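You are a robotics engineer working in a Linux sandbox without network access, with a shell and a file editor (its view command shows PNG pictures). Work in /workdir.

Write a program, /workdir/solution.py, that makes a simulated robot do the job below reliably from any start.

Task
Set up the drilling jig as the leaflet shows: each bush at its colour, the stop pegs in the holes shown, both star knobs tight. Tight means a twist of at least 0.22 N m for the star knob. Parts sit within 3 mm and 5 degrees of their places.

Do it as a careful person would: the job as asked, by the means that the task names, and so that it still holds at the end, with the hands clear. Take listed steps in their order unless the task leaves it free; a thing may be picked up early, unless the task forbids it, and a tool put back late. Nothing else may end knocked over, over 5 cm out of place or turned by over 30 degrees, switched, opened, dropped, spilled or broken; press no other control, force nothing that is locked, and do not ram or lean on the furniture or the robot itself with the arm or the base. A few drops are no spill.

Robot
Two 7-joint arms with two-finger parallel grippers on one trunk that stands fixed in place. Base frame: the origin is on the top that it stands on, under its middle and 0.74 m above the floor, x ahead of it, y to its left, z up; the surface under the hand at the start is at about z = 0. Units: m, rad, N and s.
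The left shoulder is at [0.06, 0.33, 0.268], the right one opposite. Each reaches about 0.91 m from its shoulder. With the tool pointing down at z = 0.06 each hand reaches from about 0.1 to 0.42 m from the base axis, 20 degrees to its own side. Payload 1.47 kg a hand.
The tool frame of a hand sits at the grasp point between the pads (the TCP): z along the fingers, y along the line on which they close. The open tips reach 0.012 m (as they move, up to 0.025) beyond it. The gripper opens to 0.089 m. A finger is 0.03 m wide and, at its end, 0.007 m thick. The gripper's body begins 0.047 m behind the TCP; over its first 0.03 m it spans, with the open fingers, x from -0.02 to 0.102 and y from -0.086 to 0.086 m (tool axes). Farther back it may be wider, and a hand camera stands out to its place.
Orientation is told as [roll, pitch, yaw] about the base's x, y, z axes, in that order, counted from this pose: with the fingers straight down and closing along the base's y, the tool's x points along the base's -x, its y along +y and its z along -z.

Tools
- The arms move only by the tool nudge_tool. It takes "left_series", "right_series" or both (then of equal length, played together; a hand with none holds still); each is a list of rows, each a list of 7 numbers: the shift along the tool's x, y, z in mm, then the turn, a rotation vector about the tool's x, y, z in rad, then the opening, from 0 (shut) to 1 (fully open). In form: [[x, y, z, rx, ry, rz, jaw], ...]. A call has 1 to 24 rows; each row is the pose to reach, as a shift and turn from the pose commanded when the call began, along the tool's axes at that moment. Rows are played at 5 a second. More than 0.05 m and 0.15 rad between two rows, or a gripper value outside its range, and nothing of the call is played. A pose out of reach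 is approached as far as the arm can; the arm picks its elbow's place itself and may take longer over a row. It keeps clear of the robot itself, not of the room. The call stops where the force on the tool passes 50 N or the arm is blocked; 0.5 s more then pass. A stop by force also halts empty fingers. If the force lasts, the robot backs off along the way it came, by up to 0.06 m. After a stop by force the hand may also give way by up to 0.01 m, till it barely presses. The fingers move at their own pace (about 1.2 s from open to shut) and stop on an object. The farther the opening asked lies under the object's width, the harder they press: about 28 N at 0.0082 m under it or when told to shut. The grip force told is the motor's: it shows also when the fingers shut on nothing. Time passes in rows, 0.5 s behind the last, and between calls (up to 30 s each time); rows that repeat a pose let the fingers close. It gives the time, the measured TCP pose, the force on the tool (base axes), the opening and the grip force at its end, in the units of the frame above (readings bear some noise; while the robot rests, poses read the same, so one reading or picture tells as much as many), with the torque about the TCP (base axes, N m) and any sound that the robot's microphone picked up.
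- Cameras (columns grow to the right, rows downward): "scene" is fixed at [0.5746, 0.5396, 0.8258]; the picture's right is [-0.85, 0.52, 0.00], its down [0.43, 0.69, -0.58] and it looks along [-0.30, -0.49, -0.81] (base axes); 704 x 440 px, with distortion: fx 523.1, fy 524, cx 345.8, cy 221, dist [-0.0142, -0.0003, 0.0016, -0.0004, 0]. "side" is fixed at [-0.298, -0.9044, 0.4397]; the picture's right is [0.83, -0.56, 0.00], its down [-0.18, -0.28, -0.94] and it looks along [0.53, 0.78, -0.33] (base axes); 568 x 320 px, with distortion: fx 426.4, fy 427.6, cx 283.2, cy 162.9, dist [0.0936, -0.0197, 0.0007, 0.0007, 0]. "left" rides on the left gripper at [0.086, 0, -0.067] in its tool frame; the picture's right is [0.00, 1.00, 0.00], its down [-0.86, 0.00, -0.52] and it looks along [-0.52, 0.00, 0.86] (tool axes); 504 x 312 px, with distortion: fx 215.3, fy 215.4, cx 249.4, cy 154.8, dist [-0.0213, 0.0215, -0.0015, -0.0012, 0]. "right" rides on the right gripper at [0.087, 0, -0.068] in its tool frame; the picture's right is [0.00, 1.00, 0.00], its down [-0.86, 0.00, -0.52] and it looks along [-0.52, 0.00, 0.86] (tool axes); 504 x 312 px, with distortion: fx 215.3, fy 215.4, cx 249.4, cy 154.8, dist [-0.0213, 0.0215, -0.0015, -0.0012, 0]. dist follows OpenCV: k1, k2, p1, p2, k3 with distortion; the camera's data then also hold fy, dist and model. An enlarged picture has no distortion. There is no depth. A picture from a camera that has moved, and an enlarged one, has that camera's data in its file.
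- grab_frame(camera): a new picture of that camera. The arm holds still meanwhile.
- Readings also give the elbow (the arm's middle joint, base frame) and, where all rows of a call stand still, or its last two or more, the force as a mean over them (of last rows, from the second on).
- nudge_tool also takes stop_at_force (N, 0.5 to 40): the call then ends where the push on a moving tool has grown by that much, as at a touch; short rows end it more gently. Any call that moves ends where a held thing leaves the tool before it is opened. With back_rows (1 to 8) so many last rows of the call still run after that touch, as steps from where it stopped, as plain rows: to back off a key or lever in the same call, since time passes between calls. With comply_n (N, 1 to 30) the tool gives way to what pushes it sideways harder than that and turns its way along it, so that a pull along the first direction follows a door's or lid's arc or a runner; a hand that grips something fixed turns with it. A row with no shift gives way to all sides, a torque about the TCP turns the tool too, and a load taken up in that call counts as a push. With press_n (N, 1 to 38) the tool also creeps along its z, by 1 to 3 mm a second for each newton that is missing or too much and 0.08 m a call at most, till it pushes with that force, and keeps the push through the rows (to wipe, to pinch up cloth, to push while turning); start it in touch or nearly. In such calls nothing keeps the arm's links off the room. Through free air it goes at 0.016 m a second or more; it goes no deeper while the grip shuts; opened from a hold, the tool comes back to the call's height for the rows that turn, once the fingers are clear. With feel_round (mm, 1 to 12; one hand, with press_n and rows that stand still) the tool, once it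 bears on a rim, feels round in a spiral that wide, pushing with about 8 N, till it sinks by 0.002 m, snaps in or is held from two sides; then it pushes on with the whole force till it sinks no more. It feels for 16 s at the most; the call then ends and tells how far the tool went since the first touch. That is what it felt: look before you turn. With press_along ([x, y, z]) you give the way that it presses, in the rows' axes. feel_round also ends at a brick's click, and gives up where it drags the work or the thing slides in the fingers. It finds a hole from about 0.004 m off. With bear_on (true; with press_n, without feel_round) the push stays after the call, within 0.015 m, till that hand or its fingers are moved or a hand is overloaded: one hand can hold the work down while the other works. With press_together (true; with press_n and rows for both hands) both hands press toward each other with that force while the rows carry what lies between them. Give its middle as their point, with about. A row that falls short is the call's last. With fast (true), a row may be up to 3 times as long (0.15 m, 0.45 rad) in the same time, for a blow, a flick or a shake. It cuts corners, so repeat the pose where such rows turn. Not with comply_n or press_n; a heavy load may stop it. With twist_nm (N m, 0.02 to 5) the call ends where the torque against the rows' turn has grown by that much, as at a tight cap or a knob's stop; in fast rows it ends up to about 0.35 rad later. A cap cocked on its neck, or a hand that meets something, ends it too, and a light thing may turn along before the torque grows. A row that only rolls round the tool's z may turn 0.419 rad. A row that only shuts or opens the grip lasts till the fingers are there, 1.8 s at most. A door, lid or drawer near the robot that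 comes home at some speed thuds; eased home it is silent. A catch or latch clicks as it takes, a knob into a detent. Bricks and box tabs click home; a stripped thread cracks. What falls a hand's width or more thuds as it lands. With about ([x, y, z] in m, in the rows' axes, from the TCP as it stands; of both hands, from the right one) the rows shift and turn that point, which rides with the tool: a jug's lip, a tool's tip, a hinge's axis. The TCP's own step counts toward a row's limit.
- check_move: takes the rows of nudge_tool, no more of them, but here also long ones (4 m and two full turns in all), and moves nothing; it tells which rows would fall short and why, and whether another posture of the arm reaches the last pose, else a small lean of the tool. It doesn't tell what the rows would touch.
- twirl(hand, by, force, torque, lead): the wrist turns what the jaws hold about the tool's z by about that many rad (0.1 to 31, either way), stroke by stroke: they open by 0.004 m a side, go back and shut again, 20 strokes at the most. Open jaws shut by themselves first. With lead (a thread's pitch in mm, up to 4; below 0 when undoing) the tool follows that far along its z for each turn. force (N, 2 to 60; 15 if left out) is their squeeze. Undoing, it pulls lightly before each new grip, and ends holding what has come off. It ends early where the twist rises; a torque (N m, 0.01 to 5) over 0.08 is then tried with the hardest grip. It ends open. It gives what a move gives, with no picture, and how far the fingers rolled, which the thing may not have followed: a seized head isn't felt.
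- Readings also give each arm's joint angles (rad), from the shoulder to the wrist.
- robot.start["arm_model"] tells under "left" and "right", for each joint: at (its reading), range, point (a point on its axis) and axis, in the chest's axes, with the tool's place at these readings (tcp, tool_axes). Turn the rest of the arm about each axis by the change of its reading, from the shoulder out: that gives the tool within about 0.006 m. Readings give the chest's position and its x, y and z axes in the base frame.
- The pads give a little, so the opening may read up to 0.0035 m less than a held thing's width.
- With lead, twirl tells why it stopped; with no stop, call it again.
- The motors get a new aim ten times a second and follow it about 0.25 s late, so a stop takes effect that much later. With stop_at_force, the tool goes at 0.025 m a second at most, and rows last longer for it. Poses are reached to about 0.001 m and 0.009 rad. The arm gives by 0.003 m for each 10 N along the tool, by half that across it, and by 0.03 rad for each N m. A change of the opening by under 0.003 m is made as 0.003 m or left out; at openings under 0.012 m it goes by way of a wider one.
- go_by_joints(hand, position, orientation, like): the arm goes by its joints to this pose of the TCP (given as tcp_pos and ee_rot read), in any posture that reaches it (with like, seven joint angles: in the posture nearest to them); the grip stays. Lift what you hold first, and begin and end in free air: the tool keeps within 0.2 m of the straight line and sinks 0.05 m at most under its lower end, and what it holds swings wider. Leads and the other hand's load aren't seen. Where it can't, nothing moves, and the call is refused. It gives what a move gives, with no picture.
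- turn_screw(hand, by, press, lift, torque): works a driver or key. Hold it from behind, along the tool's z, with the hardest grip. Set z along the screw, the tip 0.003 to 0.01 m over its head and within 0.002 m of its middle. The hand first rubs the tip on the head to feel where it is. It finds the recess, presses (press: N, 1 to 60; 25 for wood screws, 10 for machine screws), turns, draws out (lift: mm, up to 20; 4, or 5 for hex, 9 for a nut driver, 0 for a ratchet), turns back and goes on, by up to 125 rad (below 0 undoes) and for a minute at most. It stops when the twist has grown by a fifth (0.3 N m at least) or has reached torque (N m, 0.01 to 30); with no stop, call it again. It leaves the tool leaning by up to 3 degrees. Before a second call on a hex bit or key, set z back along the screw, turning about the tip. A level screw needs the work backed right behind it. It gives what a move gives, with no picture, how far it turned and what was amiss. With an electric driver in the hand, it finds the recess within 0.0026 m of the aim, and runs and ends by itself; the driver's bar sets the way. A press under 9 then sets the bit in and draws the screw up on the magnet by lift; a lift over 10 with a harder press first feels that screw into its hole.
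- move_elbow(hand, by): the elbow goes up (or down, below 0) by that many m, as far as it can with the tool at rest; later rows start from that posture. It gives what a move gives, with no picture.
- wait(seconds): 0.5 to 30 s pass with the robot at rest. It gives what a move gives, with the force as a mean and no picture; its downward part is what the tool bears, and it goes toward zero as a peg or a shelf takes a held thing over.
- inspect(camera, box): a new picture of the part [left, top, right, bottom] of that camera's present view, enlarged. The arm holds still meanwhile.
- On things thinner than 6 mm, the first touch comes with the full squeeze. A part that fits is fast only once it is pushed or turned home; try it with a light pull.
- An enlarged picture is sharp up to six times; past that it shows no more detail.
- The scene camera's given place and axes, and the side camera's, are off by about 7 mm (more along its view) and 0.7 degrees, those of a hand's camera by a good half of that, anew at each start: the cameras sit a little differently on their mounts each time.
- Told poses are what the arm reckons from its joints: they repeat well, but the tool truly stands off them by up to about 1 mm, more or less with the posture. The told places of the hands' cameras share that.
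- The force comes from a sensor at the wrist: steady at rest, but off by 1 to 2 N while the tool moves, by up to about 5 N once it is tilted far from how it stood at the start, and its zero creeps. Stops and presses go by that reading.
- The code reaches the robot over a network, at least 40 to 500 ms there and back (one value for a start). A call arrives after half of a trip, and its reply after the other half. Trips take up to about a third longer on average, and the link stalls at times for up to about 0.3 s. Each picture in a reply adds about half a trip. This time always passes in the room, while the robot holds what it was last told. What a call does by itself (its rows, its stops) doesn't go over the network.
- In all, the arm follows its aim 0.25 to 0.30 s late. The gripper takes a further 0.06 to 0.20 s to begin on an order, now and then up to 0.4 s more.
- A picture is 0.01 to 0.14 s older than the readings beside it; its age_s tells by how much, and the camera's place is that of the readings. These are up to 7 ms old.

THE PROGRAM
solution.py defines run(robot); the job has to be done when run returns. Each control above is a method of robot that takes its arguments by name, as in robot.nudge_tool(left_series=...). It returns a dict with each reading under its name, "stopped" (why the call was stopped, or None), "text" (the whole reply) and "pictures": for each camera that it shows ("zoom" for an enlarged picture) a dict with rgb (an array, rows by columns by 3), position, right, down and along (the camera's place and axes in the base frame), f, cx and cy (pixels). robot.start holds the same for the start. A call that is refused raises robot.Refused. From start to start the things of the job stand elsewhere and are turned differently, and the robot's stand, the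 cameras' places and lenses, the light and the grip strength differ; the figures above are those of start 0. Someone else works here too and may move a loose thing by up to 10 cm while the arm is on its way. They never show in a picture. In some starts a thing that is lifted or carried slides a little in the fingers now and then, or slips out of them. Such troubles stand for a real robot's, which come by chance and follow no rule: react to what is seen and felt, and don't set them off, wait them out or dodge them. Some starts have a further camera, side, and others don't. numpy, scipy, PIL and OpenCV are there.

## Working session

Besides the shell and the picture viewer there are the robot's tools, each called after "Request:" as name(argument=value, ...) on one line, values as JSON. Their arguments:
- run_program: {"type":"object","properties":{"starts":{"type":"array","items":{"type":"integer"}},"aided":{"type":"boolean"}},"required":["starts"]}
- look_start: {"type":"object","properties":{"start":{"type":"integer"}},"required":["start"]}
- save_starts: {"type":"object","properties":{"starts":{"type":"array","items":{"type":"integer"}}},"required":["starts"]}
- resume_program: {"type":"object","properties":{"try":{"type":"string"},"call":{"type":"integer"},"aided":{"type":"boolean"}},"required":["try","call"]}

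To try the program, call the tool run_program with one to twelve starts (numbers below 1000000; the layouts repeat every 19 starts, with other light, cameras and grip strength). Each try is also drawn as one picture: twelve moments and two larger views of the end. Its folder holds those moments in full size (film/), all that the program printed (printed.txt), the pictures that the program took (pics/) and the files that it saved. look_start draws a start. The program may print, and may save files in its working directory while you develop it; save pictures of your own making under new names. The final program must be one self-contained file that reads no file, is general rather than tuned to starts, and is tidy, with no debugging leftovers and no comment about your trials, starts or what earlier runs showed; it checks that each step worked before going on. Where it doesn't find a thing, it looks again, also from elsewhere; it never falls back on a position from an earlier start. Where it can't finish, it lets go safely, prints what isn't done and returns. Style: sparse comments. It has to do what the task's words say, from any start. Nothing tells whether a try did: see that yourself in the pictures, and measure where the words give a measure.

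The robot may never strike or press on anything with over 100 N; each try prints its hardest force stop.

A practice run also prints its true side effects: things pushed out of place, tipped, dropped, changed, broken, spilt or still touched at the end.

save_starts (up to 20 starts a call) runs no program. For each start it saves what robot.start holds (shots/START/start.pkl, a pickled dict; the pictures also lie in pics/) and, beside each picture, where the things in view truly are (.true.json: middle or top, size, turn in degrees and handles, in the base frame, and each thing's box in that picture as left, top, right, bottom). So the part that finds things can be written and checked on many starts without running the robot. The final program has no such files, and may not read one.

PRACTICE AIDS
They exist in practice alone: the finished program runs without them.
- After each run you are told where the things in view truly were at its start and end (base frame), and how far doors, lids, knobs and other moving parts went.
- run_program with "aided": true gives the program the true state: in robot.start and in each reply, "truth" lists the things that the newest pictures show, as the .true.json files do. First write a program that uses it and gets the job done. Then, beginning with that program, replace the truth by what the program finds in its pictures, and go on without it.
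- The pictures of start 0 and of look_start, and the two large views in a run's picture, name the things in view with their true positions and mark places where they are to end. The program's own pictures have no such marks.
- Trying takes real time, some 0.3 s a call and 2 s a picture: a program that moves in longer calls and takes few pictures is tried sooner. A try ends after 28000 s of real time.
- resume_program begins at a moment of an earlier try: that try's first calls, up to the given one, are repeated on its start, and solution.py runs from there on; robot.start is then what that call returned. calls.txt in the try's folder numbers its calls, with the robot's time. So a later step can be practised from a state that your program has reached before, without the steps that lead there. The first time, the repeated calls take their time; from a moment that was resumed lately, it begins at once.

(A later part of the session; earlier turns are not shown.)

```bash
cd /workdir && cat src/52_hands.py src/54_fitter.py
```

```text
# ---------------------------------------------------------------- taking and carrying

IN_HAND = np.array([3, 0.7, 3, 1, 5, 1])


def corners_of(thing, T=None, grow=1.25):
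    points = apply(thing.T if T is None else T, thing.shape.hull)
    middle = (points.min(0) + points.max(0)) / 2
    return middle + (points - middle) * grow


def hover_for(thing):
    return 0.12 if thing.shape.radius > 0.05 else 0.07


class Hands:
    """Takes parts, passes them from hand to hand and sets them down."""

    def __init__(self, room, eyes):
        self.room, self.eyes, self.planner = room, eyes, Planner(room)

    def pick(self, thing, goal, whim):
        """The arm that now holds the part; None if the part has shifted, so that the grip has to be chosen anew."""
        room = self.room
        for arm, grip, T, gap in self.planner.plans(thing, goal, whim)[:10]:
            if room.travel(arm, backed(T @ grip.T, hover_for(thing))) and arm.reaches([T @ grip.T]):
                break
        else:
            raise Unreached(f'no grip on the {thing.name} can be reached')
        arm.set_gap(gap + 0.02)
        tool = inv(thing.T) @ T @ grip.T
        distance, angle = self.eyes.look_again(arm, thing)
        at, solids = thing.T @ tool, room.solids([thing])
        if distance > 2.5 * MM or angle > 0.07:
            if distance > 6 * MM or angle > 0.2 or hand_room(at, gap, solids) < 0.6 * MM or not arm.reaches([at]):
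                return None
        tips = apply(shifted(at, -Z * 2 * MM), finger_points(round(gap / MM)))
        self.close_on(arm, thing, at, grip.width, gap, thing.kind == 'washer' and clearance(tips, solids) < 0)
        arm.origin, arm.grip, arm.grasp = thing.T, grip, inv(grip.squared) @ grip.T @ arm.grasp
        thing.T = arm.T @ arm.grasp
        self.note_hold(arm)
        self.lift(arm)
        return arm

    def lift(self, arm):
        thing = arm.held
        on_jig = self.room.plate.solids()[0].distance(thing.middle * [1, 1, 0]) < 1e-6
        up = arm.raised(0.025 + ENTRIES[thing.kind] * MM * on_jig)
        if arm.follow([up], step=0.01, stop_at_force=35) or arm.follow([backed(arm.aim, 0.04)], step=0.02) or arm.is_empty:
            raise Trouble(f'the {thing.name} could not be lifted')

    def close_on(self, arm, thing, at, width, gap, shallow=False):
        """A shallow grip takes a thin part gently, with the fingertips pressed on what it lies on."""
        arm.opening = gap
        arm.follow([at], step=0.01, stop_at_force=5)
        if between(arm.T, at)[0] > 3 * MM:
            raise Cornered(f'the fingers met something on their way to the {thing.name}')
        if shallow and arm.follow([shifted(at, -Z * 4 * MM)], step=0.5 * MM, stop_at_force=2):
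            arm.follow([shifted(arm.aim, -Z * 5 * MM)], step=3 * MM)
        arm.width, arm.shallow = width, shallow
        arm.set_gap(width - (4 if shallow else 11) * MM)
        if arm.is_empty or arm.gap > width + 4 * MM:
            if shallow:
                arm.follow([shifted(arm.aim, Z * 6 * MM)])
            arm.set_gap(gap)
            raise Cornered(f'the fingers missed the {thing.name}')
        arm.held, arm.grasp, arm.bias = thing, inv(arm.T) @ thing.T, np.zeros(3)

    def note_hold(self, arm):
        """Sees how the closing fingers have centred and turned the part, and notes how it looks there."""
        thing = arm.held
        view = arm.look(corners_of(thing))
        axes, back = view.tool[:3, :3], inv(view.tool)
        T, score = fit([view], thing.shape, thing.T, (2, 3, 0.1, 1.5, 1.5, 4), 3 * MM, axes=axes)
        if score > 0.3:
            free, better = fit([view], thing.shape, T, IN_HAND, 2 * MM, axes=axes)
            free = back @ free
            was, now = (apply(back @ at, thing.shape.middle) for at in (thing.T, T))
            log('hold', thing.kind, round(score, 2), round(better, 2), (now - was) * 1e3, np.degrees(turn_of((back @ T)[:3, :3] @ arm.grasp[:3, :3].T)))
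            doubt = np.array([0.5, 0, 9]) * MM
            middle = now - np.clip(now - was, -doubt, doubt)
            arm.grasp = free if better > score + 0.15 else shifted(free, middle - apply(free, thing.shape.middle))
            arm.bias = (free - arm.grasp)[:3, 3]

    def has_slid(self, arm):
        """Measures the part in the fingers anew."""
        thing, was = arm.held, arm.grasp
        if arm.is_empty:
            raise Trouble(f'the {thing.name} has left the fingers')
        view = arm.look(corners_of(thing, arm.T @ was, 1.25 + 0.01 / thing.shape.radius))

        def measure(start, wide=1.0):
            return fit([view], thing.shape, start, wide * IN_HAND, wide * 3 * MM, axes=view.tool[:3, :3])

        def worth(found):
            """Edges that fall together or outside the picture tell nothing."""
            return (found[1] - 0.3) * len(np.unique(visible_edges(view, thing.shape, found[0])[1] // 3, axis=0))

        angles = np.linspace(-0.24, 0.24, 7 if thing.shape.radius > 0.05 else 3)
        starts = [moved_by(was, np.r_[x * MM, 0, z * MM, 0, angle, 0], apply(inv(was), Z * 0.018))
                  for x, z, angle in itertools.product((-6, 0, 6), (0, 6), angles)]
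        near = measure(view.tool @ shifted(was, arm.bias))
        far = max((measure(view.tool @ shifted(start, arm.bias), 1.5) for start in starts), key=worth)
        far = max(far, measure(far[0]), key=worth)
        best, most = far if worth(far) > 1.2 * worth(near) else near
        log('worth', round(worth(near), 1), round(worth(far), 1), round(near[1], 2), round(far[1], 2))
        if most < 0.3:
            raise Trouble(f'the {thing.name} is not to be seen in the fingers')
        now = shifted(inv(view.tool) @ best, -arm.bias)
        middle = apply(was, thing.shape.middle)
        moved, ray = apply(now, thing.shape.middle) - middle, unit(middle - arm.camera[:3, 3])
        log('held', thing.kind, round(most, 2), moved * 1e3, np.degrees(turn_of(now[:3, :3] @ was[:3, :3].T)), 'across', round(np.linalg.norm(np.cross(moved, ray)) * 1e3, 2), 'along', round(moved @ ray * 1e3, 2))
        slid = np.linalg.norm(np.cross(moved, ray)) > 0.7 * MM or abs(moved @ ray) > 3 * MM or between(was, now)[1] > 0.043
        if slid:
            arm.grasp = now
        return slid

    def release(self, arm, T):
        arm.set_gap(arm.width + 0.007)
        arm.held.T, arm.held = T, None

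    def let_go(self, arm, T):
        thing = arm.held
        self.release(arm, T)
        top = backed(arm.aim, 0.03)
        if arm.follow([top], step=0.01, stop_at_force=6):
            arm.set_gap(arm.width + 0.014)
            if arm.follow([top], step=0.01, stop_at_force=6):
                raise Trouble(f'the fingers caught on something beside the {thing.name}')
        arm.follow([backed(arm.aim, hover_for(thing) - 0.03)])
        arm.set_gap(arm.width + 0.03)

    def set_down(self, arm, goal=None):
        """Sets the held part on a free place on the bench, or else puts it back where it was taken from."""
        thing, room = arm.held, self.room
        free = (T for onward in (goal, None) for T in itertools.islice(self.planner.resting_places(arm, onward), 4))
        for T in itertools.chain(free, [arm.origin] * (arm.origin is not None)):
            if room.travel(arm, shifted(T @ inv(arm.grasp), Z * 0.06)) and arm.reaches([T @ inv(arm.grasp)]):
                self.planner.used_spots.append(T[:3, 3])
                self.has_slid(arm)
                at = T @ inv(arm.grasp)
                arm.follow([shifted(at, Z * 0.008)], step=0.01, stop_at_force=4) \
                    or arm.follow([shifted(at, -Z * 0.004)], step=0.001, stop_at_force=2.5)
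                log('>> set down', (arm.T - at)[:3, 3] * 1e3)
                if arm.T[2, 3] < at[2, 3] + (0.003 if tilt_of(T) < 0.1 and T is not arm.origin else 0.008):
                    return self.let_go(arm, T if T is arm.origin else shifted(T, -Z * apply(T, thing.shape.hull)[:, 2].min()))
                arm.follow([shifted(arm.aim, Z * 0.06)])
        raise Trouble(f'there is no place to set the {thing.name} down')

    def lower_and_let_go(self, arm):
        arm.follow([shifted(arm.aim, -Z * arm.aim[2, 3])], step=0.01, stop_at_force=3)
        self.let_go(arm, arm.T @ arm.grasp)

    def drag(self, thing):
        """Draws a part that no grip fits into the open, under the shut fingertips."""
        for arm, at, way in itertools.islice(self.planner.drags(thing), 8):
            if self.room.travel(arm, backed(at, 0.06)) and arm.reaches([at, shifted(at, way)]):
                arm.set_gap(0.0)
                if arm.follow([shifted(at, Z * 0.004)], step=0.01, stop_at_force=3) \
                        or arm.follow([shifted(at, -Z * 0.004)], step=MM, stop_at_force=2):
                    arm.follow([shifted(arm.aim, -Z * 1.5 * MM)])
                    if between(arm.T, at)[0] < 0.006:
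                        arm.follow([shifted(arm.aim, way)], step=0.005, stop_at_force=12)
                        thing.T = shifted(thing.T, (arm.T - at)[:3, 3] * [1, 1, 0])
                log('>> dragged', way * 1e3, (arm.T - at)[:3, 3] * 1e3)
                arm.follow([backed(arm.aim, 0.06)], step=0.02)
                arm.set_gap(0.05)
                return True
        return False

    def clear_beside(self, thing, goal):
        """Takes away one of the loose parts that keep every grip off this one. False if there is none."""
        room, plans, everything = self.room, self.planner.plans, self.room.things
        gaps = {t: clearance(thing.middle[None], t.solids(), 0.2) - thing.shape.radius for t in everything
                if t.kind in HOLDS and not t.fitted and t is not thing}
        near = sorted((t for t in gaps if gaps[t] < 0.045), key=gaps.get)
        room.things = [t for t in everything if t not in near]
        freed = plans(thing, goal, 1)
        room.things = everything
        for other in near if freed and not plans(thing, goal, 1) else ():
            if plans(other, other.T, 0):
                arm = self.pick(other, other.T, 0)
                if arm:
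                    self.set_down(arm)
                return True
        return False

    def hand_over(self, giver):
        """Passes the held part to the other hand, which takes it from its top."""
        room, thing, taker = self.room, giver.held, self.room.other(giver)
        for T, take, width in itertools.islice(self.planner.meetings(giver, taker), 6):
            if (room.travel(giver, T @ inv(giver.grasp)) and room.travel(taker, backed(T @ take, 0.08), alone=False)
                    and taker.reaches([T @ take])):
                break
        else:
            raise Trouble(f'the hands find no way to pass the {thing.name}')
        taker.set_gap(width + 0.03)
        self.has_slid(giver)
        thing.T = giver.T @ giver.grasp
        views = [arm.look(corners_of(thing, grow=1.5)) for arm in (giver, taker)]
        views[1].screens += [s.moved(giver.T) for s in finger_solids(giver.gap)]
        thing.T, score = fit(views, thing.shape, thing.T, (2, 2, 2, 2, 2, 2), 3 * MM)
        log('meeting', round(score, 2), (thing.T - giver.T @ giver.grasp)[:3, 3] * 1e3, np.degrees(turn_of(thing.T[:3, :3] @ (giver.T @ giver.grasp)[:3, :3].T)))
        if score < 0.3:
            raise Trouble(f'the {thing.name} is not to be seen between the hands')
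        at = thing.T @ take
        if thing.kind == 'bar':
            thing.T = marks_of(views[1], thing.T)[0]
        self.close_on(taker, thing, at, width, width + 0.012)
        giver.set_gap(giver.width + 0.012)
        giver.held = taker.origin = taker.grip = None
        giver.follow([backed(giver.aim, 0.08)], step=0.01, stop_at_force=8)
        self.note_hold(taker)
        return taker
# ---------------------------------------------------------------- putting parts in their seats

PITCH, TIGHT, STROKE = 1.25, 0.4, 2.4
PUSH_FITS = ('peg', *BORES)
SEATED = 2.2 * MM
PLAIN = {'fence': 0.6, 'riser': 0.55, 'bar': 0.62, 'knob': 0.5}
FEELERS = [pose(np.array([x, y, -3]) * MM) for x, y in ((0, 0), (1.3, 0), (-1.3, 0), (0, 1.3), (0, -1.3))]


def right_way(view, kind, T):
    """Whether the fence has its pins down, or the bar its marks toward the robot."""
    if kind == 'bar':
        marked, marks = marks_of(view, T)
        return bool(marks) and between(T, marked)[1] < 1
    return kind != 'fence' or pins_toward(view, T) >= 0


class Fitter(Hands):
    """Brings a held part to its seat, which is told in the frame of the part that it goes on."""

    def bring(self, arm, base, seat):
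        """Takes the part over its seat. Returns the seat as seen from there; None if this grasp won't do."""
        room, thing = self.room, arm.held
        for _ in range(3):
            for _, T, _ in itertools.islice(self.planner.seats(arm, thing, inv(arm.grasp), arm.width, base.T @ seat), 5):
                T = shifted(T, -Z * EARLY.get(thing.kind, 0) * MM)
                at = T @ inv(arm.grasp)
                if room.travel(arm, shifted(at, Z * (ENTRIES[thing.kind] * MM + 0.045))) and arm.reaches([at]):
                    break
            else:
                return None
            if not self.has_slid(arm):
                return self.sighted(arm, base, arm.look(cube(T[:3, 3], 0.045))) @ inv(base.T) @ T
        return None

    def sighted(self, arm, base, view):
        """The base's pose as this arm's camera has it."""
        T = arm.plate if base is self.room.plate else base.T
        screens = self.room.low([base]) + (arm.held.solids(view.tool @ arm.grasp) if arm.held else [])
        seen, score = fit([view], base.shape, T, (1, 1, 0.3, 0, 0, 0.3), 1.5 * MM, screens)
        log('base', round(score, 2), (seen - T)[:3, 3] * 1e3, round(np.degrees(yaw_of(seen) - yaw_of(T)), 2))
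        return seen if score > 0.45 else T

    def push(self, arm, floor, most, zero, step=MM):
        """Goes down, giving way sideways, till the tool is down to floor or pushes with most. Returns its height."""
        for _ in range(50):
            force, height = arm.force - zero, arm.T[2, 3]
            if force[2] > most or height < floor or (arm.held and arm.is_empty):
                break
            if np.abs(force).max() < 1 and height > floor + 3 * MM:
                if not arm.follow([shifted(arm.aim, Z * (floor + MM - arm.aim[2, 3]))], step=2 * MM, stop_at_force=min(3, most)):
                    continue
                arm.nudge([arm.aim] * 2)
                force = arm.force - zero
            side = 0.25 * MM * force[:2] * (np.linalg.norm(force[:2]) > 0.6)
            if arm.nudge([shifted(arm.aim, [*side, -step])] * 2)['stopped']:
                break
        return arm.T[2, 3]

    def relax(self, arm):
        arm.nudge([pose(arm.T[:3, 3], arm.aim[:3, :3])] * 2)

    def unload(self, arm, zero):
        """Eases off by the force, for when the robot has moved the commanded pose by itself."""
        for _ in range(5):
            if np.linalg.norm(arm.force - zero) > 2:
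                arm.nudge([shifted(arm.aim, 0.45 * MM * (arm.force - zero))] * 2)
        arm.aim = pose(arm.T[:3, 3], arm.aim[:3, :3])

    def insert(self, arm, goal):
        """Lowers the part into its seat and lets go."""
        thing = arm.held
        kind, at, entry = thing.kind, goal @ inv(arm.grasp), ENTRIES[thing.kind] * MM
        level, tight = at[2, 3], kind in PUSH_FITS
        arm.follow([shifted(at, Z * (entry + 0.04))])
        if arm.follow([shifted(at, Z * (entry + 0.003))], step=0.01, stop_at_force=4):
            raise Trouble(f'the {thing.name} met something over its seat')
        arm.nudge([arm.aim] * 2)
        zero = arm.force
        if kind == 'knob':
            self.start_thread(arm, shifted(at, Z * entry), zero)
            return self.screw_down(arm, goal)
        floor = level + (entry - 6 * MM if tight else -MM)
        allowed = entry - 1.5 * MM if tight else max(EARLY.get(kind, 0) + 1, 2) * MM
        for feeler in FEELERS if arm.shallow else ():
            arm.follow([shifted(at, Z * entry) @ feeler])
            if self.push(arm, floor, 2, zero) - level <= allowed or arm.is_empty:
                break
        if arm.shallow:
            self.relax(arm)
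            return self.let_go(arm, goal)
        above = self.push(arm, floor, 6, zero) - level
        log('>> probe', kind, (arm.T - at)[:3, 3] * 1e3, 'depth', round((entry - above) * 1e3, 1), 'tool x', at[:2, 0])
        for on_rim in (above > allowed, True):
            if on_rim and not arm.is_empty:
                arm.nudge([arm.aim] * 4, press_n=8, feel_round=3 if tight else 4, press_along=(arm.aim[:3, :3].T @ -Z).tolist())
                above = arm.T[2, 3] - level
                self.unload(arm, zero)
            if above < entry - 1.2 * MM and (tight or above > allowed):
                above = self.push(arm, floor, 22 if tight else 14, zero) - level
            self.relax(arm)
            log('>> in', kind, (arm.T - at)[:3, 3] * 1e3, round(above * 1e3, 1), 'x err', round((arm.T - at)[:2, 3] @ unit(at[:2, 0]) * 1e3, 2), 'y err', round((arm.T - at)[:2, 3] @ unit(at[:2, 1]) * 1e3, 2))
            if above <= allowed or arm.is_empty:
                return self.let_go(arm, goal)
        raise Trouble(f'the {thing.name} did not find its way in')

    def start_thread(self, arm, at, zero):
        """Sets the knob on the stud's end, turns it a little and tries with a light pull whether the thread has taken."""
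        for feeler in FEELERS:
            if arm.follow([at @ feeler], stop_at_force=6) or arm.is_empty:
                break
            self.push(arm, at[2, 3] - 3 * MM, 4, zero)
            log('>> probe knob', (arm.T - at)[:3, 3] * 1e3, 'x err', round((arm.T - at)[:2, 3] @ unit(at[:2, 0]) * 1e3, 2), 'y err', round((arm.T - at)[:2, 3] @ unit(at[:2, 1]) * 1e3, 2))
            arm.follow([arm.aim @ arm.grasp @ flat_pose(0, 0, 0, -a) @ inv(arm.grasp) for a in np.linspace(0.1, 0.8, 8)],
                       twist_nm=TIGHT)
            self.relax(arm)
            if arm.follow([backed(arm.aim, 0.006)], step=MM, stop_at_force=4) and not arm.is_empty:
                return self.relax(arm)
        raise Trouble('the knob did not take the thread')

    def screw_down(self, arm, goal):
        """Turns the knob down its stud until two tries in a row meet the full twist, and lets go."""
        knob, stops = arm.held, 0
        try:
            for _ in range(8):
                arm.set_gap(0.05)
                back = np.clip(arm.chain.spin * arm.q[6] + STROKE / 2, -3, 3)
                arm.follow([pose([*goal[:2, 3], arm.aim[2, 3]], tool_down(yaw_of(arm.aim) + np.pi + back))])
                reply = arm.call('twirl', hand=arm.side, by=5 * STROKE, force=20, torque=TIGHT, lead=PITCH)
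                arm.aim = arm.T
                log('>> twirl', reply['stopped'], reply.get('fingers rolled'), (arm.T @ arm.grasp - goal)[:3, 3] * 1e3)
                stops = (stops if reply['fingers rolled'] < 0.5 else 0) + 1 if 'torque asked' in reply['text'] else 0
                if stops == 2:
                    knob.tight = True
                    return
                if (arm.T @ arm.grasp)[2, 3] < goal[2, 3] - 4 * MM:
                    break
            raise Trouble('the knob did not become tight')
        finally:
            arm.width = 0.04
            self.let_go(arm, pose(goal[:3, 3], turn(Z * yaw_of(arm.T @ arm.grasp))))

    def tighten(self, knob, goal):
        """Takes hold of a knob that sits on its stud, and screws it down."""
        grip = GRIPS['knob'][0]
        ways = [(cost, arm, T, gap) for arm in self.room.arms for cost, T, gap in self.planner.picks(arm, knob, grip)]
        for _, arm, T, gap in sorted(ways, key=lambda way: way[0])[:6]:
            if self.room.travel(arm, backed(T @ grip.T, 0.06)) and arm.reaches([T @ grip.T]):
                arm.set_gap(gap)
                knob.T = T
                self.close_on(arm, knob, T @ grip.T, grip.width, gap)
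                return self.screw_down(arm, goal)
        raise Trouble('the knob cannot be reached on its stud')

    def press_home(self, thing, goal):
        """Pushes on a part's top with the fingertips. Returns the arm, and how high over its seat the part ends."""
        gap, ways = 0.011 * (thing.kind in ('riser', 'washer')), []
        for lean, arm in itertools.product((0.0, -0.15, 0.15), self.room.arms):
            R = tool_down(0, lean)
            tool = pose(Z * thing.shape.hull[:, 2].max() - R @ [np.sign(lean) * -0.016, 0, tip_reach(gap)], R)
            stands = self.planner.stands(arm, variants(thing.kind, shifted(goal, Z * 2 * MM)), tool, (gap,), thing)
            ways += [(cost + 8 * abs(lean) + sum(between(arm.T, T @ tool)), arm, shifted(T, -Z * 2 * MM) @ tool)
                     for cost, T, _ in itertools.islice(stands, 12 if not lean else 2)]
        for _, arm, at in sorted(ways, key=lambda way: way[0])[:5]:
            high = max(thing.T[2, 3] - goal[2, 3], 0)
            if self.room.travel(arm, shifted(at, Z * (high + 0.04))) and arm.reaches([at]):
                arm.set_gap(gap)
                zero = arm.force
                arm.follow([shifted(at, Z * (high + 0.003))], step=0.006, stop_at_force=3)
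                above = self.push(arm, at[2, 3] - 0.003, 36 if thing.kind in PUSH_FITS else 15, zero, 2 * MM) - at[2, 3]
                log('>> pressed', thing.kind, round(above * 1e3, 1), (arm.T - at)[:3, 3] * 1e3)
                self.relax(arm)
                arm.follow([shifted(arm.aim, Z * hover_for(thing))], step=0.02)
                arm.set_gap(0.05)
                return arm, above
        raise Trouble(f'the {thing.name} cannot be pressed home')

    def cocked(self, view, thing, seat):
        """Fits of a bush or peg that sticks askew in the mouth of its hole."""
        mouth = Z * SHANKS[thing.kind] * MM
        starts = [seat @ pose(mouth, turn(0.15 * np.array([np.cos(a), np.sin(a), 0]))) @ pose(-Z * depth)
                  for a in np.arange(6) * np.pi / 3 for depth in (0.003, 0.007)]
        fits = [fit([view], thing.shape, T, (1.5, 1.5, 3, 6, 6, 0), 3 * MM, self.room.low([thing])) for T in starts]
        return [(T, 0.9 * score) for T, score in fits if np.hypot(*apply(inv(T) @ seat, mouth)[:2]) < 2.5 * MM]

    def find_in_seat(self, arm, thing, base, goal):
        """Looks whether the part is upright in or over its seat, and brings its pose up to date. Returns its height or None."""
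        kind, entry = thing.kind, ENTRIES[thing.kind] * MM
        middle = apply(goal, thing.shape.middle)
        for aside in (None, 0.0, 2.0)[arm is None:]:
            arm = arm if aside is None else self.eyes.come_close(middle, thing.shape.radius, aside)
            if arm is None:
                continue
            view = arm.look(cube(middle + Z * entry / 4, thing.shape.radius + 0.012 + entry / 4))
            seat = self.sighted(arm, base, view) @ inv(base.T) @ goal
            play = 0.5 if thing.shape.radius > 0.05 else 0.15
            slack = (play, play, 3, 2, 2, {'knob': 10, 'riser': 8}.get(kind, 0 if kind in ROUND else 1))
            yaws = {'knob': (0, 0.35, 0.7), 'riser': (0, 0.31, -0.31, 0.63, -0.63)}.get(kind, (0,))
            fits = [fit([view], thing.shape, seat @ flat_pose(0, 0, z, yaw), slack, 3 * MM, self.room.low([thing]))
                    for z in np.arange(0, entry + MM, max(0.004, entry / 8)) for yaw in yaws]
            if kind in PUSH_FITS and max(score for _, score in fits) < 0.55:
                fits += self.cocked(view, thing, seat)
            T, score = max(fits, key=lambda f: f[1] - 3 * abs(f[0][2, 3] - seat[2, 3]))
            log('>> seen', kind, round(score, 2), round(painted(view, thing.shape, T)[0], 2), (T - seat)[:3, 3] * 1e3, round(np.degrees(tilt_of(T)), 1), round(np.degrees(yaw_of(inv(seat) @ T)), 1))
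            if score > PLAIN.get(kind, 0.4) and tilt_of(T) < np.radians(16 if kind in PUSH_FITS else 7) and right_way(view, kind, T):
                thing.T = flat_pose(*T[:2, 3], goal[2, 3] + T[2, 3] - seat[2, 3], yaw_of(T))
                return T[2, 3] - seat[2, 3]
        return None

    def settle(self, arm, thing, base, goal):
        """Sees that a part is in its seat, and presses or screws it home where that is needed."""
        pressed = False
        for _ in range(4):
            height = self.find_in_seat(arm, thing, base, goal)
            if thing.kind == 'washer' and (height is None or abs(height) > SEATED):
                thing.T = shifted(goal, Z * ENTRIES['washer'] * MM)
                above, thing.T = self.press_home(thing, goal)[1], goal
                return abs(above) < 1.4 * MM
            if height is None or (thing.kind == 'riser' and abs(wrap(yaw_of(inv(goal) @ thing.T), np.pi / 2)) > 0.06):
                return False
            if thing.kind == 'knob':
                if thing.tight:
                    return height < SEATED
                self.tighten(thing, goal)
                arm = None
            elif pressed or (abs(height) < SEATED and thing.kind not in PUSH_FITS):
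                thing.T[2, 3] = goal[2, 3]
                return True
            else:
                arm, above = self.press_home(thing, goal)
                pressed = abs(above) < SEATED
        return False
```

```bash
cd /workdir && cat src/50_grips.py src/20_chain.py; cat exp/trace.py exp/bar.py ev.sh
```

```text
# ---------------------------------------------------------------- grips

# Per kind, in mm: width between the pads, height of the grip on the part, and its depths from the tips, best first.
HOLDS = {'fence': (18, 27, 9, 4), 'riser': (36, 22, 12, 5), 'bar': (38, 7, 6, 4), 'washer': (24, 1.25, 3.25, 1.8, 0.3),
         'knob': (35, 18.5, 9.5, 4), 'peg': (22, 23, 6.5, 3), **dict.fromkeys(BORES, (22, 20, 4.8, 3))}
TURNS = {'fence': 2, 'bar': 1, 'riser': 4, 'knob': 6}
# In mm above its seat: where a part first meets what it goes into or onto, and where the fingers may let go of it.
ENTRIES = {'riser': STUD_TOP - PLATE_TOP, 'bar': STUD_TOP - 48, 'washer': STUD_TOP - BAR_TOP,
           'knob': STUD_TOP - BAR_TOP - 2.5, **SHANKS}
EARLY = {'fence': 4, 'washer': 7, 'peg': 7, **dict.fromkeys(BORES, 7)}
REGRIP_COST, PASS_COST, SHIFT_COST = 1.6, 3.5, 5.5
ROLLS = (-0.13, 0.13, -0.26, 0.26)


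class Grip:
    """A tool pose in the part's frame. The part's point centre lies deep from the tips and across from the pads' middle.

    With roll the pads come down askew to the part's faces, and turn it square as they close."""

    def __init__(self, cost, width, R, centre, deep, across=0.0, roll=0.0):
        self.cost, self.width = cost + 6 * abs(roll), width * MM
        self.T, self.squared = (pose(np.array(centre) * MM - r @ [across * MM, 0, tip_reach(self.width) - deep * MM], r)
                                for r in (R @ turn(X * roll), R))


def lean_of(grasp):
    """The angle between the tool's axis and the part's."""
    return np.pi - tilt_of(grasp)


def variants(kind, T):
    n = TURNS.get(kind, 24)
    return [T @ flat_pose(0, 0, 0, 2 * np.pi * k / n) for k in range(n)]


def can_stand(grip):
    """Whether the hand can set the part upright on the bench in this grip."""
    fingers = finger_points(round(grip.width / MM))
    return apply(grip.T, HAND_POINTS)[:, 2].min() > 8 * MM and apply(grip.T, fingers)[:, 2].min() > -8 * MM


def upper_grips(kind):
    """Grips that leave the part's underside free."""
    width, height, *depths = HOLDS[kind]
    leans = [0.0] + [s * lean for lean in (0.15, 0.3, 0.45, 0.65, 0.9) for s in (-1, 1)]
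    offsets = {'riser': (0, -8, 8, -15, 15), 'fence': (0,), 'bar': (0,)}.get(kind, (0, -8, 8))
    yaws = {'fence': (np.pi / 2,), 'bar': (np.pi / 2, -np.pi / 2)}.get(kind, (0.0,))
    places = (0, -25, 25, -50, 50) if kind in ('fence', 'bar') else (0,)
    slants = [(lean, 0.0) for lean in leans] + [(0.0, roll) for roll in ROLLS if kind == 'fence']
    grips = [Grip(2 * abs(lean) + abs(across) / 35 + abs(along) / 45 + 0.4 * depths.index(deep),
                  width, tool_down(yaw, lean), (0, along, height), deep, across, roll)
             for (lean, roll), across, yaw, along, deep in itertools.product(slants, offsets, yaws, places, depths)]
    return [grip for grip in grips if can_stand(grip)]


def lower_grips(kind):
    """Grips on a part that has tipped, which leave its top free for the other hand."""
    if kind == 'fence':
        return [Grip(0.3 * abs(lean) + abs(along) / 60, width, R @ turn(Z * flip) @ turn(Y * lean), (0, along, height), 5, roll=roll)
                for width, R, height in ((24, turn(Y * np.pi / 2) @ turn(Z * np.pi / 2), 25), (18, turn(Z * np.pi / 2), 17))
                for flip in (0, np.pi) for along in (-25, 25, -73, 73) for lean in (0, -0.3, 0.3) for roll in (0, *ROLLS)]
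    if kind == 'bar':
        return [Grip(abs(lean) + abs(along) / 60 - deep / 20, 38, turn(Z * yaw) @ turn(Y * lean), (0, along, 7), deep)
                for yaw in (np.pi / 2, -np.pi / 2) for along in (-25, 25, -50, 50)
                for lean, deep in ((0, 6), (0, 4), (-0.2, 2.5), (0.2, 2.5), (-0.45, -1), (0.45, -1))]
    if kind == 'washer':
        return []
    width, height, deep = {'riser': (36, 7, 8), 'knob': (18.5, 5, 5)}.get(kind, (16, 5, 5))
    grips = [Grip(abs(lean) + abs(across) / 20, width, turn(Y * lean), (0, 0, height), deep, across)
             for lean in (0, -0.3, 0.3, -0.6, 0.6) for across in (0, -8, 8, -12, 12)]
    return grips + [Grip(abs(lean - 1.45), width, tool_down(0, s * lean), (0, 0, height), deep, s * across)
                    for s in (-1, 1) for lean, across in ((1.34, 10), (1.57, 10), (1.9, 10), (2.2, 10))]


def shifting_grips(kind):
    """Grips on a short part that has tipped and lies against something, only to carry it into the open."""
    if kind in ('fence', 'bar', 'washer'):
        return []
    (width, height, *_), length = HOLDS[kind], SHAPES[kind].hull[:, 2].max() / MM
    end_to_end = turn(X * np.pi / 2) @ turn(Y * np.pi / 2)
    grips = [Grip(abs(across) / 20, length, turn(Z * lean) @ end_to_end @ turn(Z * flip), (0, 0, length / 2), 5, across)
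             for lean in ((0,) if kind in ROUND else (0, -0.3, 0.3, 0.52)) for flip in (0, np.pi) for across in (0, -7, 7, -11, 11)]
    return grips + [Grip(abs(across) / 20, width, tool_down(0, side * lean), (0, 0, height), 4, across)
                    for side in (-1, 1) for lean in (1.25, 1.57, 1.9, 2.2, 2.8) for across in (0, -8, 8, -13, 13)]


GRIPS = {kind: sorted(upper_grips(kind), key=lambda grip: grip.cost) for kind in HOLDS}
PASSES = {kind: lower_grips(kind) for kind in HOLDS}
SHIFTS = {kind: shifting_grips(kind) for kind in HOLDS}


def hand_room(T, gap, solids):
    """Free space round the hand at a pose and on its way there; the body counts as needing 5 mm more."""
    fingers, least = finger_points(round(gap / MM)), 0.012
    for at in (T, backed(T, 0.02), backed(T, 0.05), shifted(T, Z * 0.02)):
        least = min(clearance(apply(at, fingers), solids, least), clearance(apply(at, HAND_POINTS), solids, least + 0.005) - 0.005)
        if least < 0:
            break
    return least


class Planner:
    """Chooses the arm, the grip and the places for a part."""

    def __init__(self, room):
        self.room, self.chance, self.used_spots = room, np.random.default_rng(0), []

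    def stands(self, arm, poses, tool, gaps, without):
        """(cost, part's pose, opening) for those of the part's poses at which the arm can hold it so, best first."""
        room, likely, sure = self.room, [], []
        for T in poses:
            at = T @ tool
            _, radius, _, lean_x, lean_y, twist = arm.polar(at)
            lean = np.hypot(lean_x, lean_y)
            if abs(twist) < 2.7 and lean < 1.15 and radius < 0.76 and room.keeps_off_bases(arm, at) \
                    and min(apply(at, finger_points(round(gaps[0] / MM)))[:, 2].min() + 4.3 * MM, apply(at, HAND_POINTS)[:, 2].min()) > 5 * MM:
                likely.append((0.5 * lean + 0.1 * (twist / 2) ** 4 + 2 * max(0.0, radius - 0.45), T))
        solids = [s for s in room.solids([without])[1:] if s.distance(poses[0][:3, 3]) < 0.3] if likely else []
        for least, T in sorted(likely, key=lambda option: option[0]) + [(np.inf, None)]:
            sure.sort(key=lambda option: option[0])
            while sure and sure[0][0] < least + 0.05:
                option = sure.pop(0)
                if all(room.posture(arm, backed(option[1] @ tool, by)) is not None for by in (0.0, 0.05)):
                    yield option
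            if T is not None:
                free = [(hand_room(T @ tool, gap, solids), gap) for gap in gaps]
                sure += sorted((least + 1.2 * np.exp(-f / 0.002) + 30 * (max(gaps) - gap), T, gap) for f, gap in free if f > 0.7 * MM)[:1]

    def picks(self, arm, thing, grip, T=None):
        return self.stands(arm, variants(thing.kind, thing.T if T is None else T), grip.T,
                           (grip.width + 0.008, grip.width + 0.014), thing)

    def places(self, arm, thing, tool, width, T):
        return self.stands(arm, variants(thing.kind, T), tool, (width + 0.006,), thing)

    def seats(self, arm, thing, tool, width, goal):
        """Ways to put the part in its seat with this grasp. A knob has to be held squarely, to be turned."""
        off_axis = np.hypot(*inv(tool)[:2, 3]) > 2.5 * MM and thing.kind == 'knob'
        if off_axis or lean_of(tool) > (0.05 if thing.kind == 'knob' else 0.52):
            return iter(())
        return self.places(arm, thing, tool, width, shifted(goal, Z * EARLY.get(thing.kind, 0) * MM))

    def plans(self, thing, goal, whim):
        """(arm, grip, part's pose, opening) to take a part by, best first; whim is how far chance may change their order."""
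        found = []
        for grip in GRIPS[thing.kind]:
            if sum(plan[0] < grip.cost + 0.1 - whim for plan in found) >= 5:
                break
            for arm in self.room.arms:
                picks = list(itertools.islice(self.picks(arm, thing, grip), 2))
                if picks:
                    then = next(self.seats(arm, thing, grip.squared, grip.width, goal), (REGRIP_COST,))[0]
                    found += [(grip.cost + cost + then, arm, grip, T, gap) for cost, T, gap in picks]
        for extra, grips in ((PASS_COST, PASSES), (SHIFT_COST, SHIFTS)) if tilt_of(thing.T) > 0.6 else ():
            for grip, arm in itertools.product(grips[thing.kind] * (len(found) < 6 or whim > 0.7), self.room.arms):
                found += [(extra + grip.cost + cost, arm, grip, T, gap)
                          for cost, T, gap in itertools.islice(self.picks(arm, thing, grip), 2)]
        found.sort(key=lambda plan: plan[0] + whim * self.chance.random())
        log('plans', thing.kind, len(found), ' | '.join(f'{c:.2f} {a.side[0]} g{g.cost:.2f} lean{lean_of(g.T):.2f} gap{gap * 1e3:.0f} r{a.polar(T @ g.T)[1]:.3f} tw{a.polar(T @ g.T)[5]:.1f}' for c, a, g, T, gap in found[:3]))
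        return [plan[1:] for plan in found]

    def resting_places(self, arm, goal):
        """Free places on the bench for the held part, upright or as it lay; with a goal, such as it can go on there from."""
        thing, room = arm.held, self.room
        tilt = tilt_of(arm.origin) if lean_of(arm.grasp) > 1.1 else 0.0
        rests = min(RESTS[thing.kind][::-1], key=lambda poses: abs(tilt_of(poses[0]) - tilt))
        solids = room.solids()[1:]
        spots = grid((0.3, 0), 0.16, 0.52, 0.02).reshape(-1, 3)
        spots = spots[np.abs(spots[:, 1] - room.plate.T[1, 3]) < 0.53]
        free = np.min([s.distance(spots + Z * 0.005) for s in solids], axis=0) - min(thing.shape.radius, 0.03)
        cost = 30 * np.maximum(0.06 - free, 0) + np.linalg.norm(spots - arm.T[:3, 3], axis=1)
        for point, radius in [(a.base, 0.22) for a in room.arms] + [(spot, 0.09) for spot in self.used_spots]:
            cost += 0.5 * (np.linalg.norm((spots - point)[:, :2], axis=1) < radius)
        tips = apply(inv(arm.grasp), finger_points(round(arm.gap / MM)))
        lift = 0.0 if tilt else max(0.0, 1.5 * MM - tips[:, 2].min())

        def leads_on(T, other):
            if tilt:
                return any(next(self.picks(other, thing, grip, T), None) for grip in PASSES[thing.kind] if grip.cost < 0.5)
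            return any(next(self.picks(other, thing, grip, T), None) and next(self.seats(other, thing, grip.T, grip.width, goal), None)
                       for grip in GRIPS[thing.kind][:14])

        for spot, rest in itertools.product(spots[np.argsort(cost)[:360:3]] if lift < 0.01 else (), rests[::len(rests) // 6 + 1]):
            T = shifted(rest, spot + Z * lift)
            if clearance(np.vstack([s.surface(0.01) for s in thing.solids(T)]), solids) > 0.02:
                place = next(self.places(arm, thing, inv(arm.grasp), arm.gap, T), None)
                if place and (goal is None or any(leads_on(shifted(place[1], -Z * lift), other) for other in room.arms)):
                    yield place[1]

    def drags(self, thing):
        """(arm, tool pose with the shut fingertips on the part's top, shift) to draw a part into the open, best first."""
        room, skin = self.room, np.vstack([s.surface(0.004) for s in thing.solids()])
        back = thing.solids()[0].surface(0.004) if thing.kind == 'fence' else skin
        low, top = skin[:, 2].min(), back[back[:, 2] > back[:, 2].max() - MM].mean(0)
        walls = [s for s in room.solids([thing]) if s.surface(1)[:, 2].max() > low + 2.5 * MM]
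        least = clearance(skin, walls, 2 * MM) - MM

        def openness(way):
            end = thing.middle + way
            return clearance(end[None], walls, 0.07) - max(0.0, *(0.21 - np.linalg.norm(end - arm.base) for arm in room.arms))

        ways = [length * turn(Z * a) @ X for a in np.arange(16) * np.pi / 8 for length in (0.04, 0.085)[:1 + (low < 3 * MM)]]
        if thing.kind == 'bar' and tilt_of(thing.T) > 1 and thing.T[2, 2] > -0.5:
            ways = [side * 0.035 * unit(thing.T[:3, 2] * [1, 1, 0]) for side in (-1, 1)]
        for way in sorted(ways, key=openness, reverse=True)[:12] if least > -4 * MM else ():
            if all(clearance(skin + s * way, walls) >= least for s in np.linspace(0.1, 1, 10)):
                for lean, ahead, arm in itertools.product((0.0, -0.3, 0.3, 0.55, -0.55), (0.0, 0.006), room.arms):
                    R = tool_down(0, lean)
                    tool = pose(-R @ [np.sign(lean) * -0.016, 0, tip_reach(0)], R)
                    turns = [flat_pose(*(top + ahead * unit(way)), a) for a in np.arange(24) * np.pi / 12]
                    for _, T, _ in itertools.islice(self.stands(arm, turns, tool, (0.0,), thing), 3):
                        if all(next(self.stands(arm, [shifted(T, s * way)], tool, (0.0,), thing), None) for s in (0.3, 0.6, 1)):
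                            yield arm, T @ tool, way

    def meetings(self, giver, taker):
        """(part's pose in the air, taker's tool in the part's frame, its width) for a hand-over."""
        thing, room, give = giver.held, self.room, inv(giver.grasp)
        hand = [s.moved(give) for s in HAND_BODY + finger_solids(giver.gap) + finger_solids(giver.gap + 0.012)]
        options = []
        for grip in GRIPS[thing.kind]:
            for T in variants(thing.kind, np.eye(4))[::3 if thing.kind in ROUND else 1] if lean_of(grip.T) < 0.01 else ():
                free = hand_room(T @ grip.T, grip.width + 0.012, hand)
                if free > 1.5 * MM:
                    options.append((0.5 * grip.cost + 2 * np.exp(-free / 0.005), T @ grip.T, grip.width))
        solids, across = room.solids(), unit(taker.base - giver.base)
        for _, take, width in sorted(options, key=lambda option: option[0])[:8]:
            apart = unit(give[:3, 2] - take[:3, 2])
            down = unit(np.cross(apart, np.cross(give[:3, 2] + take[:3, 2] + 0.05 * give[:3, 0], apart)))
            for roll, point in itertools.product((0, -0.5, 0.5, 1.57, -1.57, 3.14), ((0.3, 0, 0.3), (0.36, 0, 0.38))):
                R = np.column_stack([across, -Z, np.cross(across, -Z)]) @ np.array([apart, down, np.cross(apart, down)])
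                T = pose(point, turn(Y * roll) @ R)
                if all(clearance(apply(at, HAND_POINTS), solids) > 0.04 and room.posture(arm, at) is not None
                       for arm, tool in ((giver, give), (taker, take)) for at in (T @ tool, backed(T @ tool, 0.08))):
                    yield T, take, width
                    break
# ---------------------------------------------------------------- kinematics

class Chain:
    """One arm's joints, from the robot's own description."""

    def __init__(self, model, chest):
        self.at, self.limits = np.array(model['at']), np.array(model['range'])
        self.points, self.axes = apply(chest, model['point']), unit(model['axis']) @ chest[:3, :3].T
        u, _, vt = np.linalg.svd(np.array(model['tool_axes']).T)
        self.tool = chest @ pose(model['tcp'], u @ vt)
        self.base = self.points[0] * [1, 1, 0]
        self.spin = np.sign(self.axes[6] @ self.tool[:3, 2])

    def forward(self, q):
        R, t = np.eye(3), np.zeros(3)
        points, axes = np.empty((7, 3)), np.empty((7, 3))
        for i in range(7):
            points[i], axes[i] = R @ self.points[i] + t, R @ self.axes[i]
            R = R @ turn(self.axes[i] * (q[i] - self.at[i]))
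            t = points[i] - R @ self.points[i]
        return pose(t, R) @ self.tool, points, axes

    def solve(self, T, q, wish=None, steps=40):
        """Joint angles for a pose, reached from q, or None. wish: a joint and the angle that it should have."""
        q = np.array(q, float)
        for i in range(steps):
            now, points, axes = self.forward(q)
            miss = np.r_[T[:3, 3] - now[:3, 3], 0.25 * cv2.Rodrigues(T[:3, :3] @ now[:3, :3].T)[0].ravel()]
            J = np.vstack([np.cross(axes, now[:3, 3] - points).T, 0.25 * axes.T])
            back = J.T @ np.linalg.inv(J @ J.T + 2e-5 * np.eye(6))
            step = back @ miss
            if wish is not None and i < steps - 8:
                j, angle = wish
                free = (np.eye(7) - back @ J)[j]
                step += free * (angle - q[j] - step[j]) / (free[j] + 0.02)
            if np.linalg.norm(miss) < 3e-4 and np.abs(step).max() < 0.01:
                return q
            q += step * min(1, 0.4 / np.abs(step).max())
        return None

    def margin(self, q):
        return np.minimum(q - self.limits[:, 0], self.limits[:, 1] - q)

    def posture(self, T):
        """An elbow-up posture for a pose, or None."""
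        wrist = T[:3, 3] - 0.247 * T[:3, 2] - self.base
        heading = np.arctan2(wrist[1], wrist[0]) * self.axes[0, 2]
        far = np.clip(np.hypot(*wrist[:2]) / 0.7, 0, 1)
        q = np.array([heading, 1.8 * far - 0.7, 0, 3.3 - 2.3 * far, 0, 0.6, 0])
        q[6] = self.spin * np.arctan2(*(self.forward(q)[0][:3, :3].T @ T[:3, 0])[1::-1])
        q = self.solve(T, q, (2, 0.0))
        if q is None:
            return None
        q[[0, 2, 4, 6]] = wrap(q[[0, 2, 4, 6]])
        return q if self.margin(q).min() > 0.0 else None
import pickle, time, re
np.set_printoptions(precision=3, suppress=True, linewidth=220)
LOG = open('log.txt', 'a'); SHOTS = []; T0 = time.time(); NCALL = [0]
def log(*a):
    print(re.sub(r'np.float64\(([^)]*)\)', r'\1', ' '.join(map(str, a))), file=LOG, flush=True)
_call = Arm.call
def call(self, name, **kw):
    t = time.time()
    try:
        r = _call(self, name, **kw)
    except Trouble as e:
        log('   !! refused', name, e); raise
    NCALL[0] += 1
    opts = {k: v for k, v in kw.items() if not k.endswith('series') and k not in ('position', 'orientation', 'like', 'hand', 'camera', 'press_along')}
    head = f'   #{NCALL[0]} {self.side[0]} {name} {time.time() - t:.1f}s'
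    if name == 'check_move':
        if 'fall short' in r['text']: log(head, r['text'][17:200])
    elif name not in ('inspect', 'grab_frame'):
        known = ('time_s', 'left_', 'right_', 'chest', 'left joints', 'right joints')
        extra = ' | '.join(l for l in r['text'].split('\n') if not l.startswith(known + ('head pan', 'stops so far'))).replace('; the commanded pose is now the measured one', ' [=meas]').replace("; the commanded pose now lies on the row's line, as far along as the tool got", ' [line]').replace('the force on the tool changed by as much as was asked', 'touch').replace('it sank and bears again, or is held from two sides', 'sank')
        log(head, f"t={r.get('time_s')}", len(kw.get(self.side + '_series', [])), opts or '', 'p', self.T[:3, 3] * 1e3, 'F', self.force, 'gap %.1f' % (self.gap * 1e3), *(('q', self.q.round(2)) if name == 'go_by_joints' or 'twist_nm' in kw or 'reach' in extra else ()), extra)
    return r
Arm.call = call
_look = Arm.look
def look(self, *a, **k):
    v = _look(self, *a, **k)
    import sys
    f = sys._getframe(1)
    SHOTS.append(dict(tag=f'{f.f_back.f_code.co_name}.{f.f_code.co_name}', call=NCALL[0], hand=self.side, data=dict(rgb=v.rgb, position=v.told[:3, 3], right=v.told[:3, 0], down=v.told[:3, 1], along=v.told[:3, 2], f=v.f[0], fy=v.f[1], cx=v.centre[0], cy=v.centre[1], dist=v.dist),
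                      T={self.side: v.tool}, gap={self.side: self.gap}, mount=self.mount.copy(), truth=self.state.get('truth'), hue=self.hue))
    pickle.dump(SHOTS[-1], open('shots.seq', 'ab')); del SHOTS[-1]['data']
    log(f'   #{NCALL[0]} {self.side[0]} picture {len(SHOTS) - 1} {SHOTS[-1]["tag"]} zoom {v.f[0] / 215.3:.1f}')
    return v
Arm.look = look
def save_shots():
    pickle.dump(ERR, open('err.pkl', 'wb')); log('real time', time.time() - T0, 'cpu', time.process_time())

_aimed = Arm.aimed_at
def aimed_at(self, T, reply):
    if not reply['stopped']: ERR.append((NCALL[0], self.side, (T[:3, 3] - self.aim[:3, 3]) * 1e3, (self.T[:3, 3] - T[:3, 3]) * 1e3, np.degrees(turn_of(self.T[:3, :3] @ T[:3, :3].T))))
    _aimed(self, T, reply)
ERR = []; Arm.aimed_at = aimed_at
def importable():
    import sys, types
    M = types.ModuleType(Arm.__module__); M.__dict__.update(globals()); sys.modules[Arm.__module__] = M
def checkpoint(obj, arms):
    importable()
    keep = [a.robot for a in arms]
    for a in arms: a.robot = None
    pickle.dump(obj, open(f'check_{NCALL[0]}.pkl', 'wb'))
    for a, r in zip(arms, keep): a.robot = r
    log('CHECKPOINT', NCALL[0])

TNAMES = {'pinned fence': ('fence', 18.5), 'riser block': ('riser', 15), 'guide bar': ('bar', 7), 'wide washer': ('washer', 1.25), 'star knob': ('knob', 12.5), 'brass stop peg': ('peg', 16), 'bush holder': ('holder', 11), **{c + ' drill bush': (c, 13.25) for c in BORES}}
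def compare(room, start):
    seen = {(t['name'], tuple(t['centre'])): t for tr in [start.get('truth')] + [s['truth'] for s in SHOTS] for t in tr or []}
    for th in room.things:
        c = [(np.linalg.norm(d), d * 1e3, t['tilt']) for t in seen.values() if TNAMES.get(t['name'], (0,))[0] == th.kind for d in [apply(th.T, [0, 0, TNAMES[t['name']][1] * MM]) - t['centre']]]
        if c:
            b = min(c, key=lambda x: x[0]); log('CMP', 'BAD' if b[0] > 0.003 or abs(b[2] - np.degrees(tilt_of(th.T))) > 5 else 'ok ', th.kind, round(th.score, 2), b[1], b[2], round(np.degrees(tilt_of(th.T))))
    log('CMP leaflet', [(t['centre'], t['yaw']) for t in seen.values() if t['name'] == 'leaflet'])

_run = run
def run(robot):
    try:
        _run(robot)
    finally:
        save_shots()
_recover = Job.recover
def recover(self, *a):
    import sys, traceback
    if not isinstance(sys.exc_info()[1], Trouble): log('EXCEPTION', traceback.format_exc())
    _recover(self, *a)
Job.recover = recover
FATE = {}; RNG = []
_bring = Fitter.bring
def bring(self, arm, base, seat):
    room, thing, rng = self.room, arm.held, RNG[0]
    if thing.kind == 'bar' and not FATE.get('bar'):
        FATE['bar'] = True
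        seen = _bring(self, arm, base, seat)
        if seen is not None:
            T = shifted(arm.aim, [rng.uniform(-0.04, 0.0), rng.uniform(-0.03, 0.03), rng.uniform(-0.02, 0.01)])
            T = pose(T[:3, 3], turn(Z * rng.uniform(-0.3, 0.3)) @ T[:3, :3])
            arm.follow([T]); arm.set_gap(0.06); arm.follow([shifted(arm.aim, Z * 0.04)]); arm.set_gap(0.0)
            log('DROPPED bar'); raise Trouble('dropped for practice')
    return _bring(self, arm, base, seat)
Fitter.bring = bring
def work(self):
    steps = self.look_round()
    RNG.append(np.random.default_rng(int(self.room.arms[0].lens['rgb'].sum())))
    for step in steps[1:3]:
        self.do(*step)
    riser = self.room.all_of('riser')[int(RNG[0].integers(2))]
    grip = GRIPS['riser'][0]
    for arm in self.room.by_nearness(riser.middle):
        way = next(self.hands.planner.picks(arm, riser, grip), None)
        if way and self.room.travel(arm, backed(way[1] @ grip.T, 0.06)):
            arm.set_gap(0.06); arm.follow([way[1] @ grip.T], step=0.01, stop_at_force=5); arm.set_gap(0.03)
            arm.follow([pose(arm.aim[:3, 3], turn(Z * RNG[0].choice([-0.7, -0.35, 0.15, 0.5])) @ arm.aim[:3, :3])], swing=0.05)
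            arm.set_gap(0.06); arm.follow([backed(arm.aim, 0.07)]); log('TURNED riser', riser.middle); break
    self.do(*steps[3]); log('RESULT ok bar')
    self.left_to_do = []
Job.work = work
#!/bin/bash
# ev.sh run : compact story of a run
awk '/^STOCK/{on=1} on' runs/$1/log.txt | grep -v '^   #\|tried\|^base\|^CMP\|^candidates\|^again\|^hold\|^held\|^marks' | sed 's/ x err.*//; s/ tool x.*//; s/ | .*//' | cut -c1-${2:-150}
```

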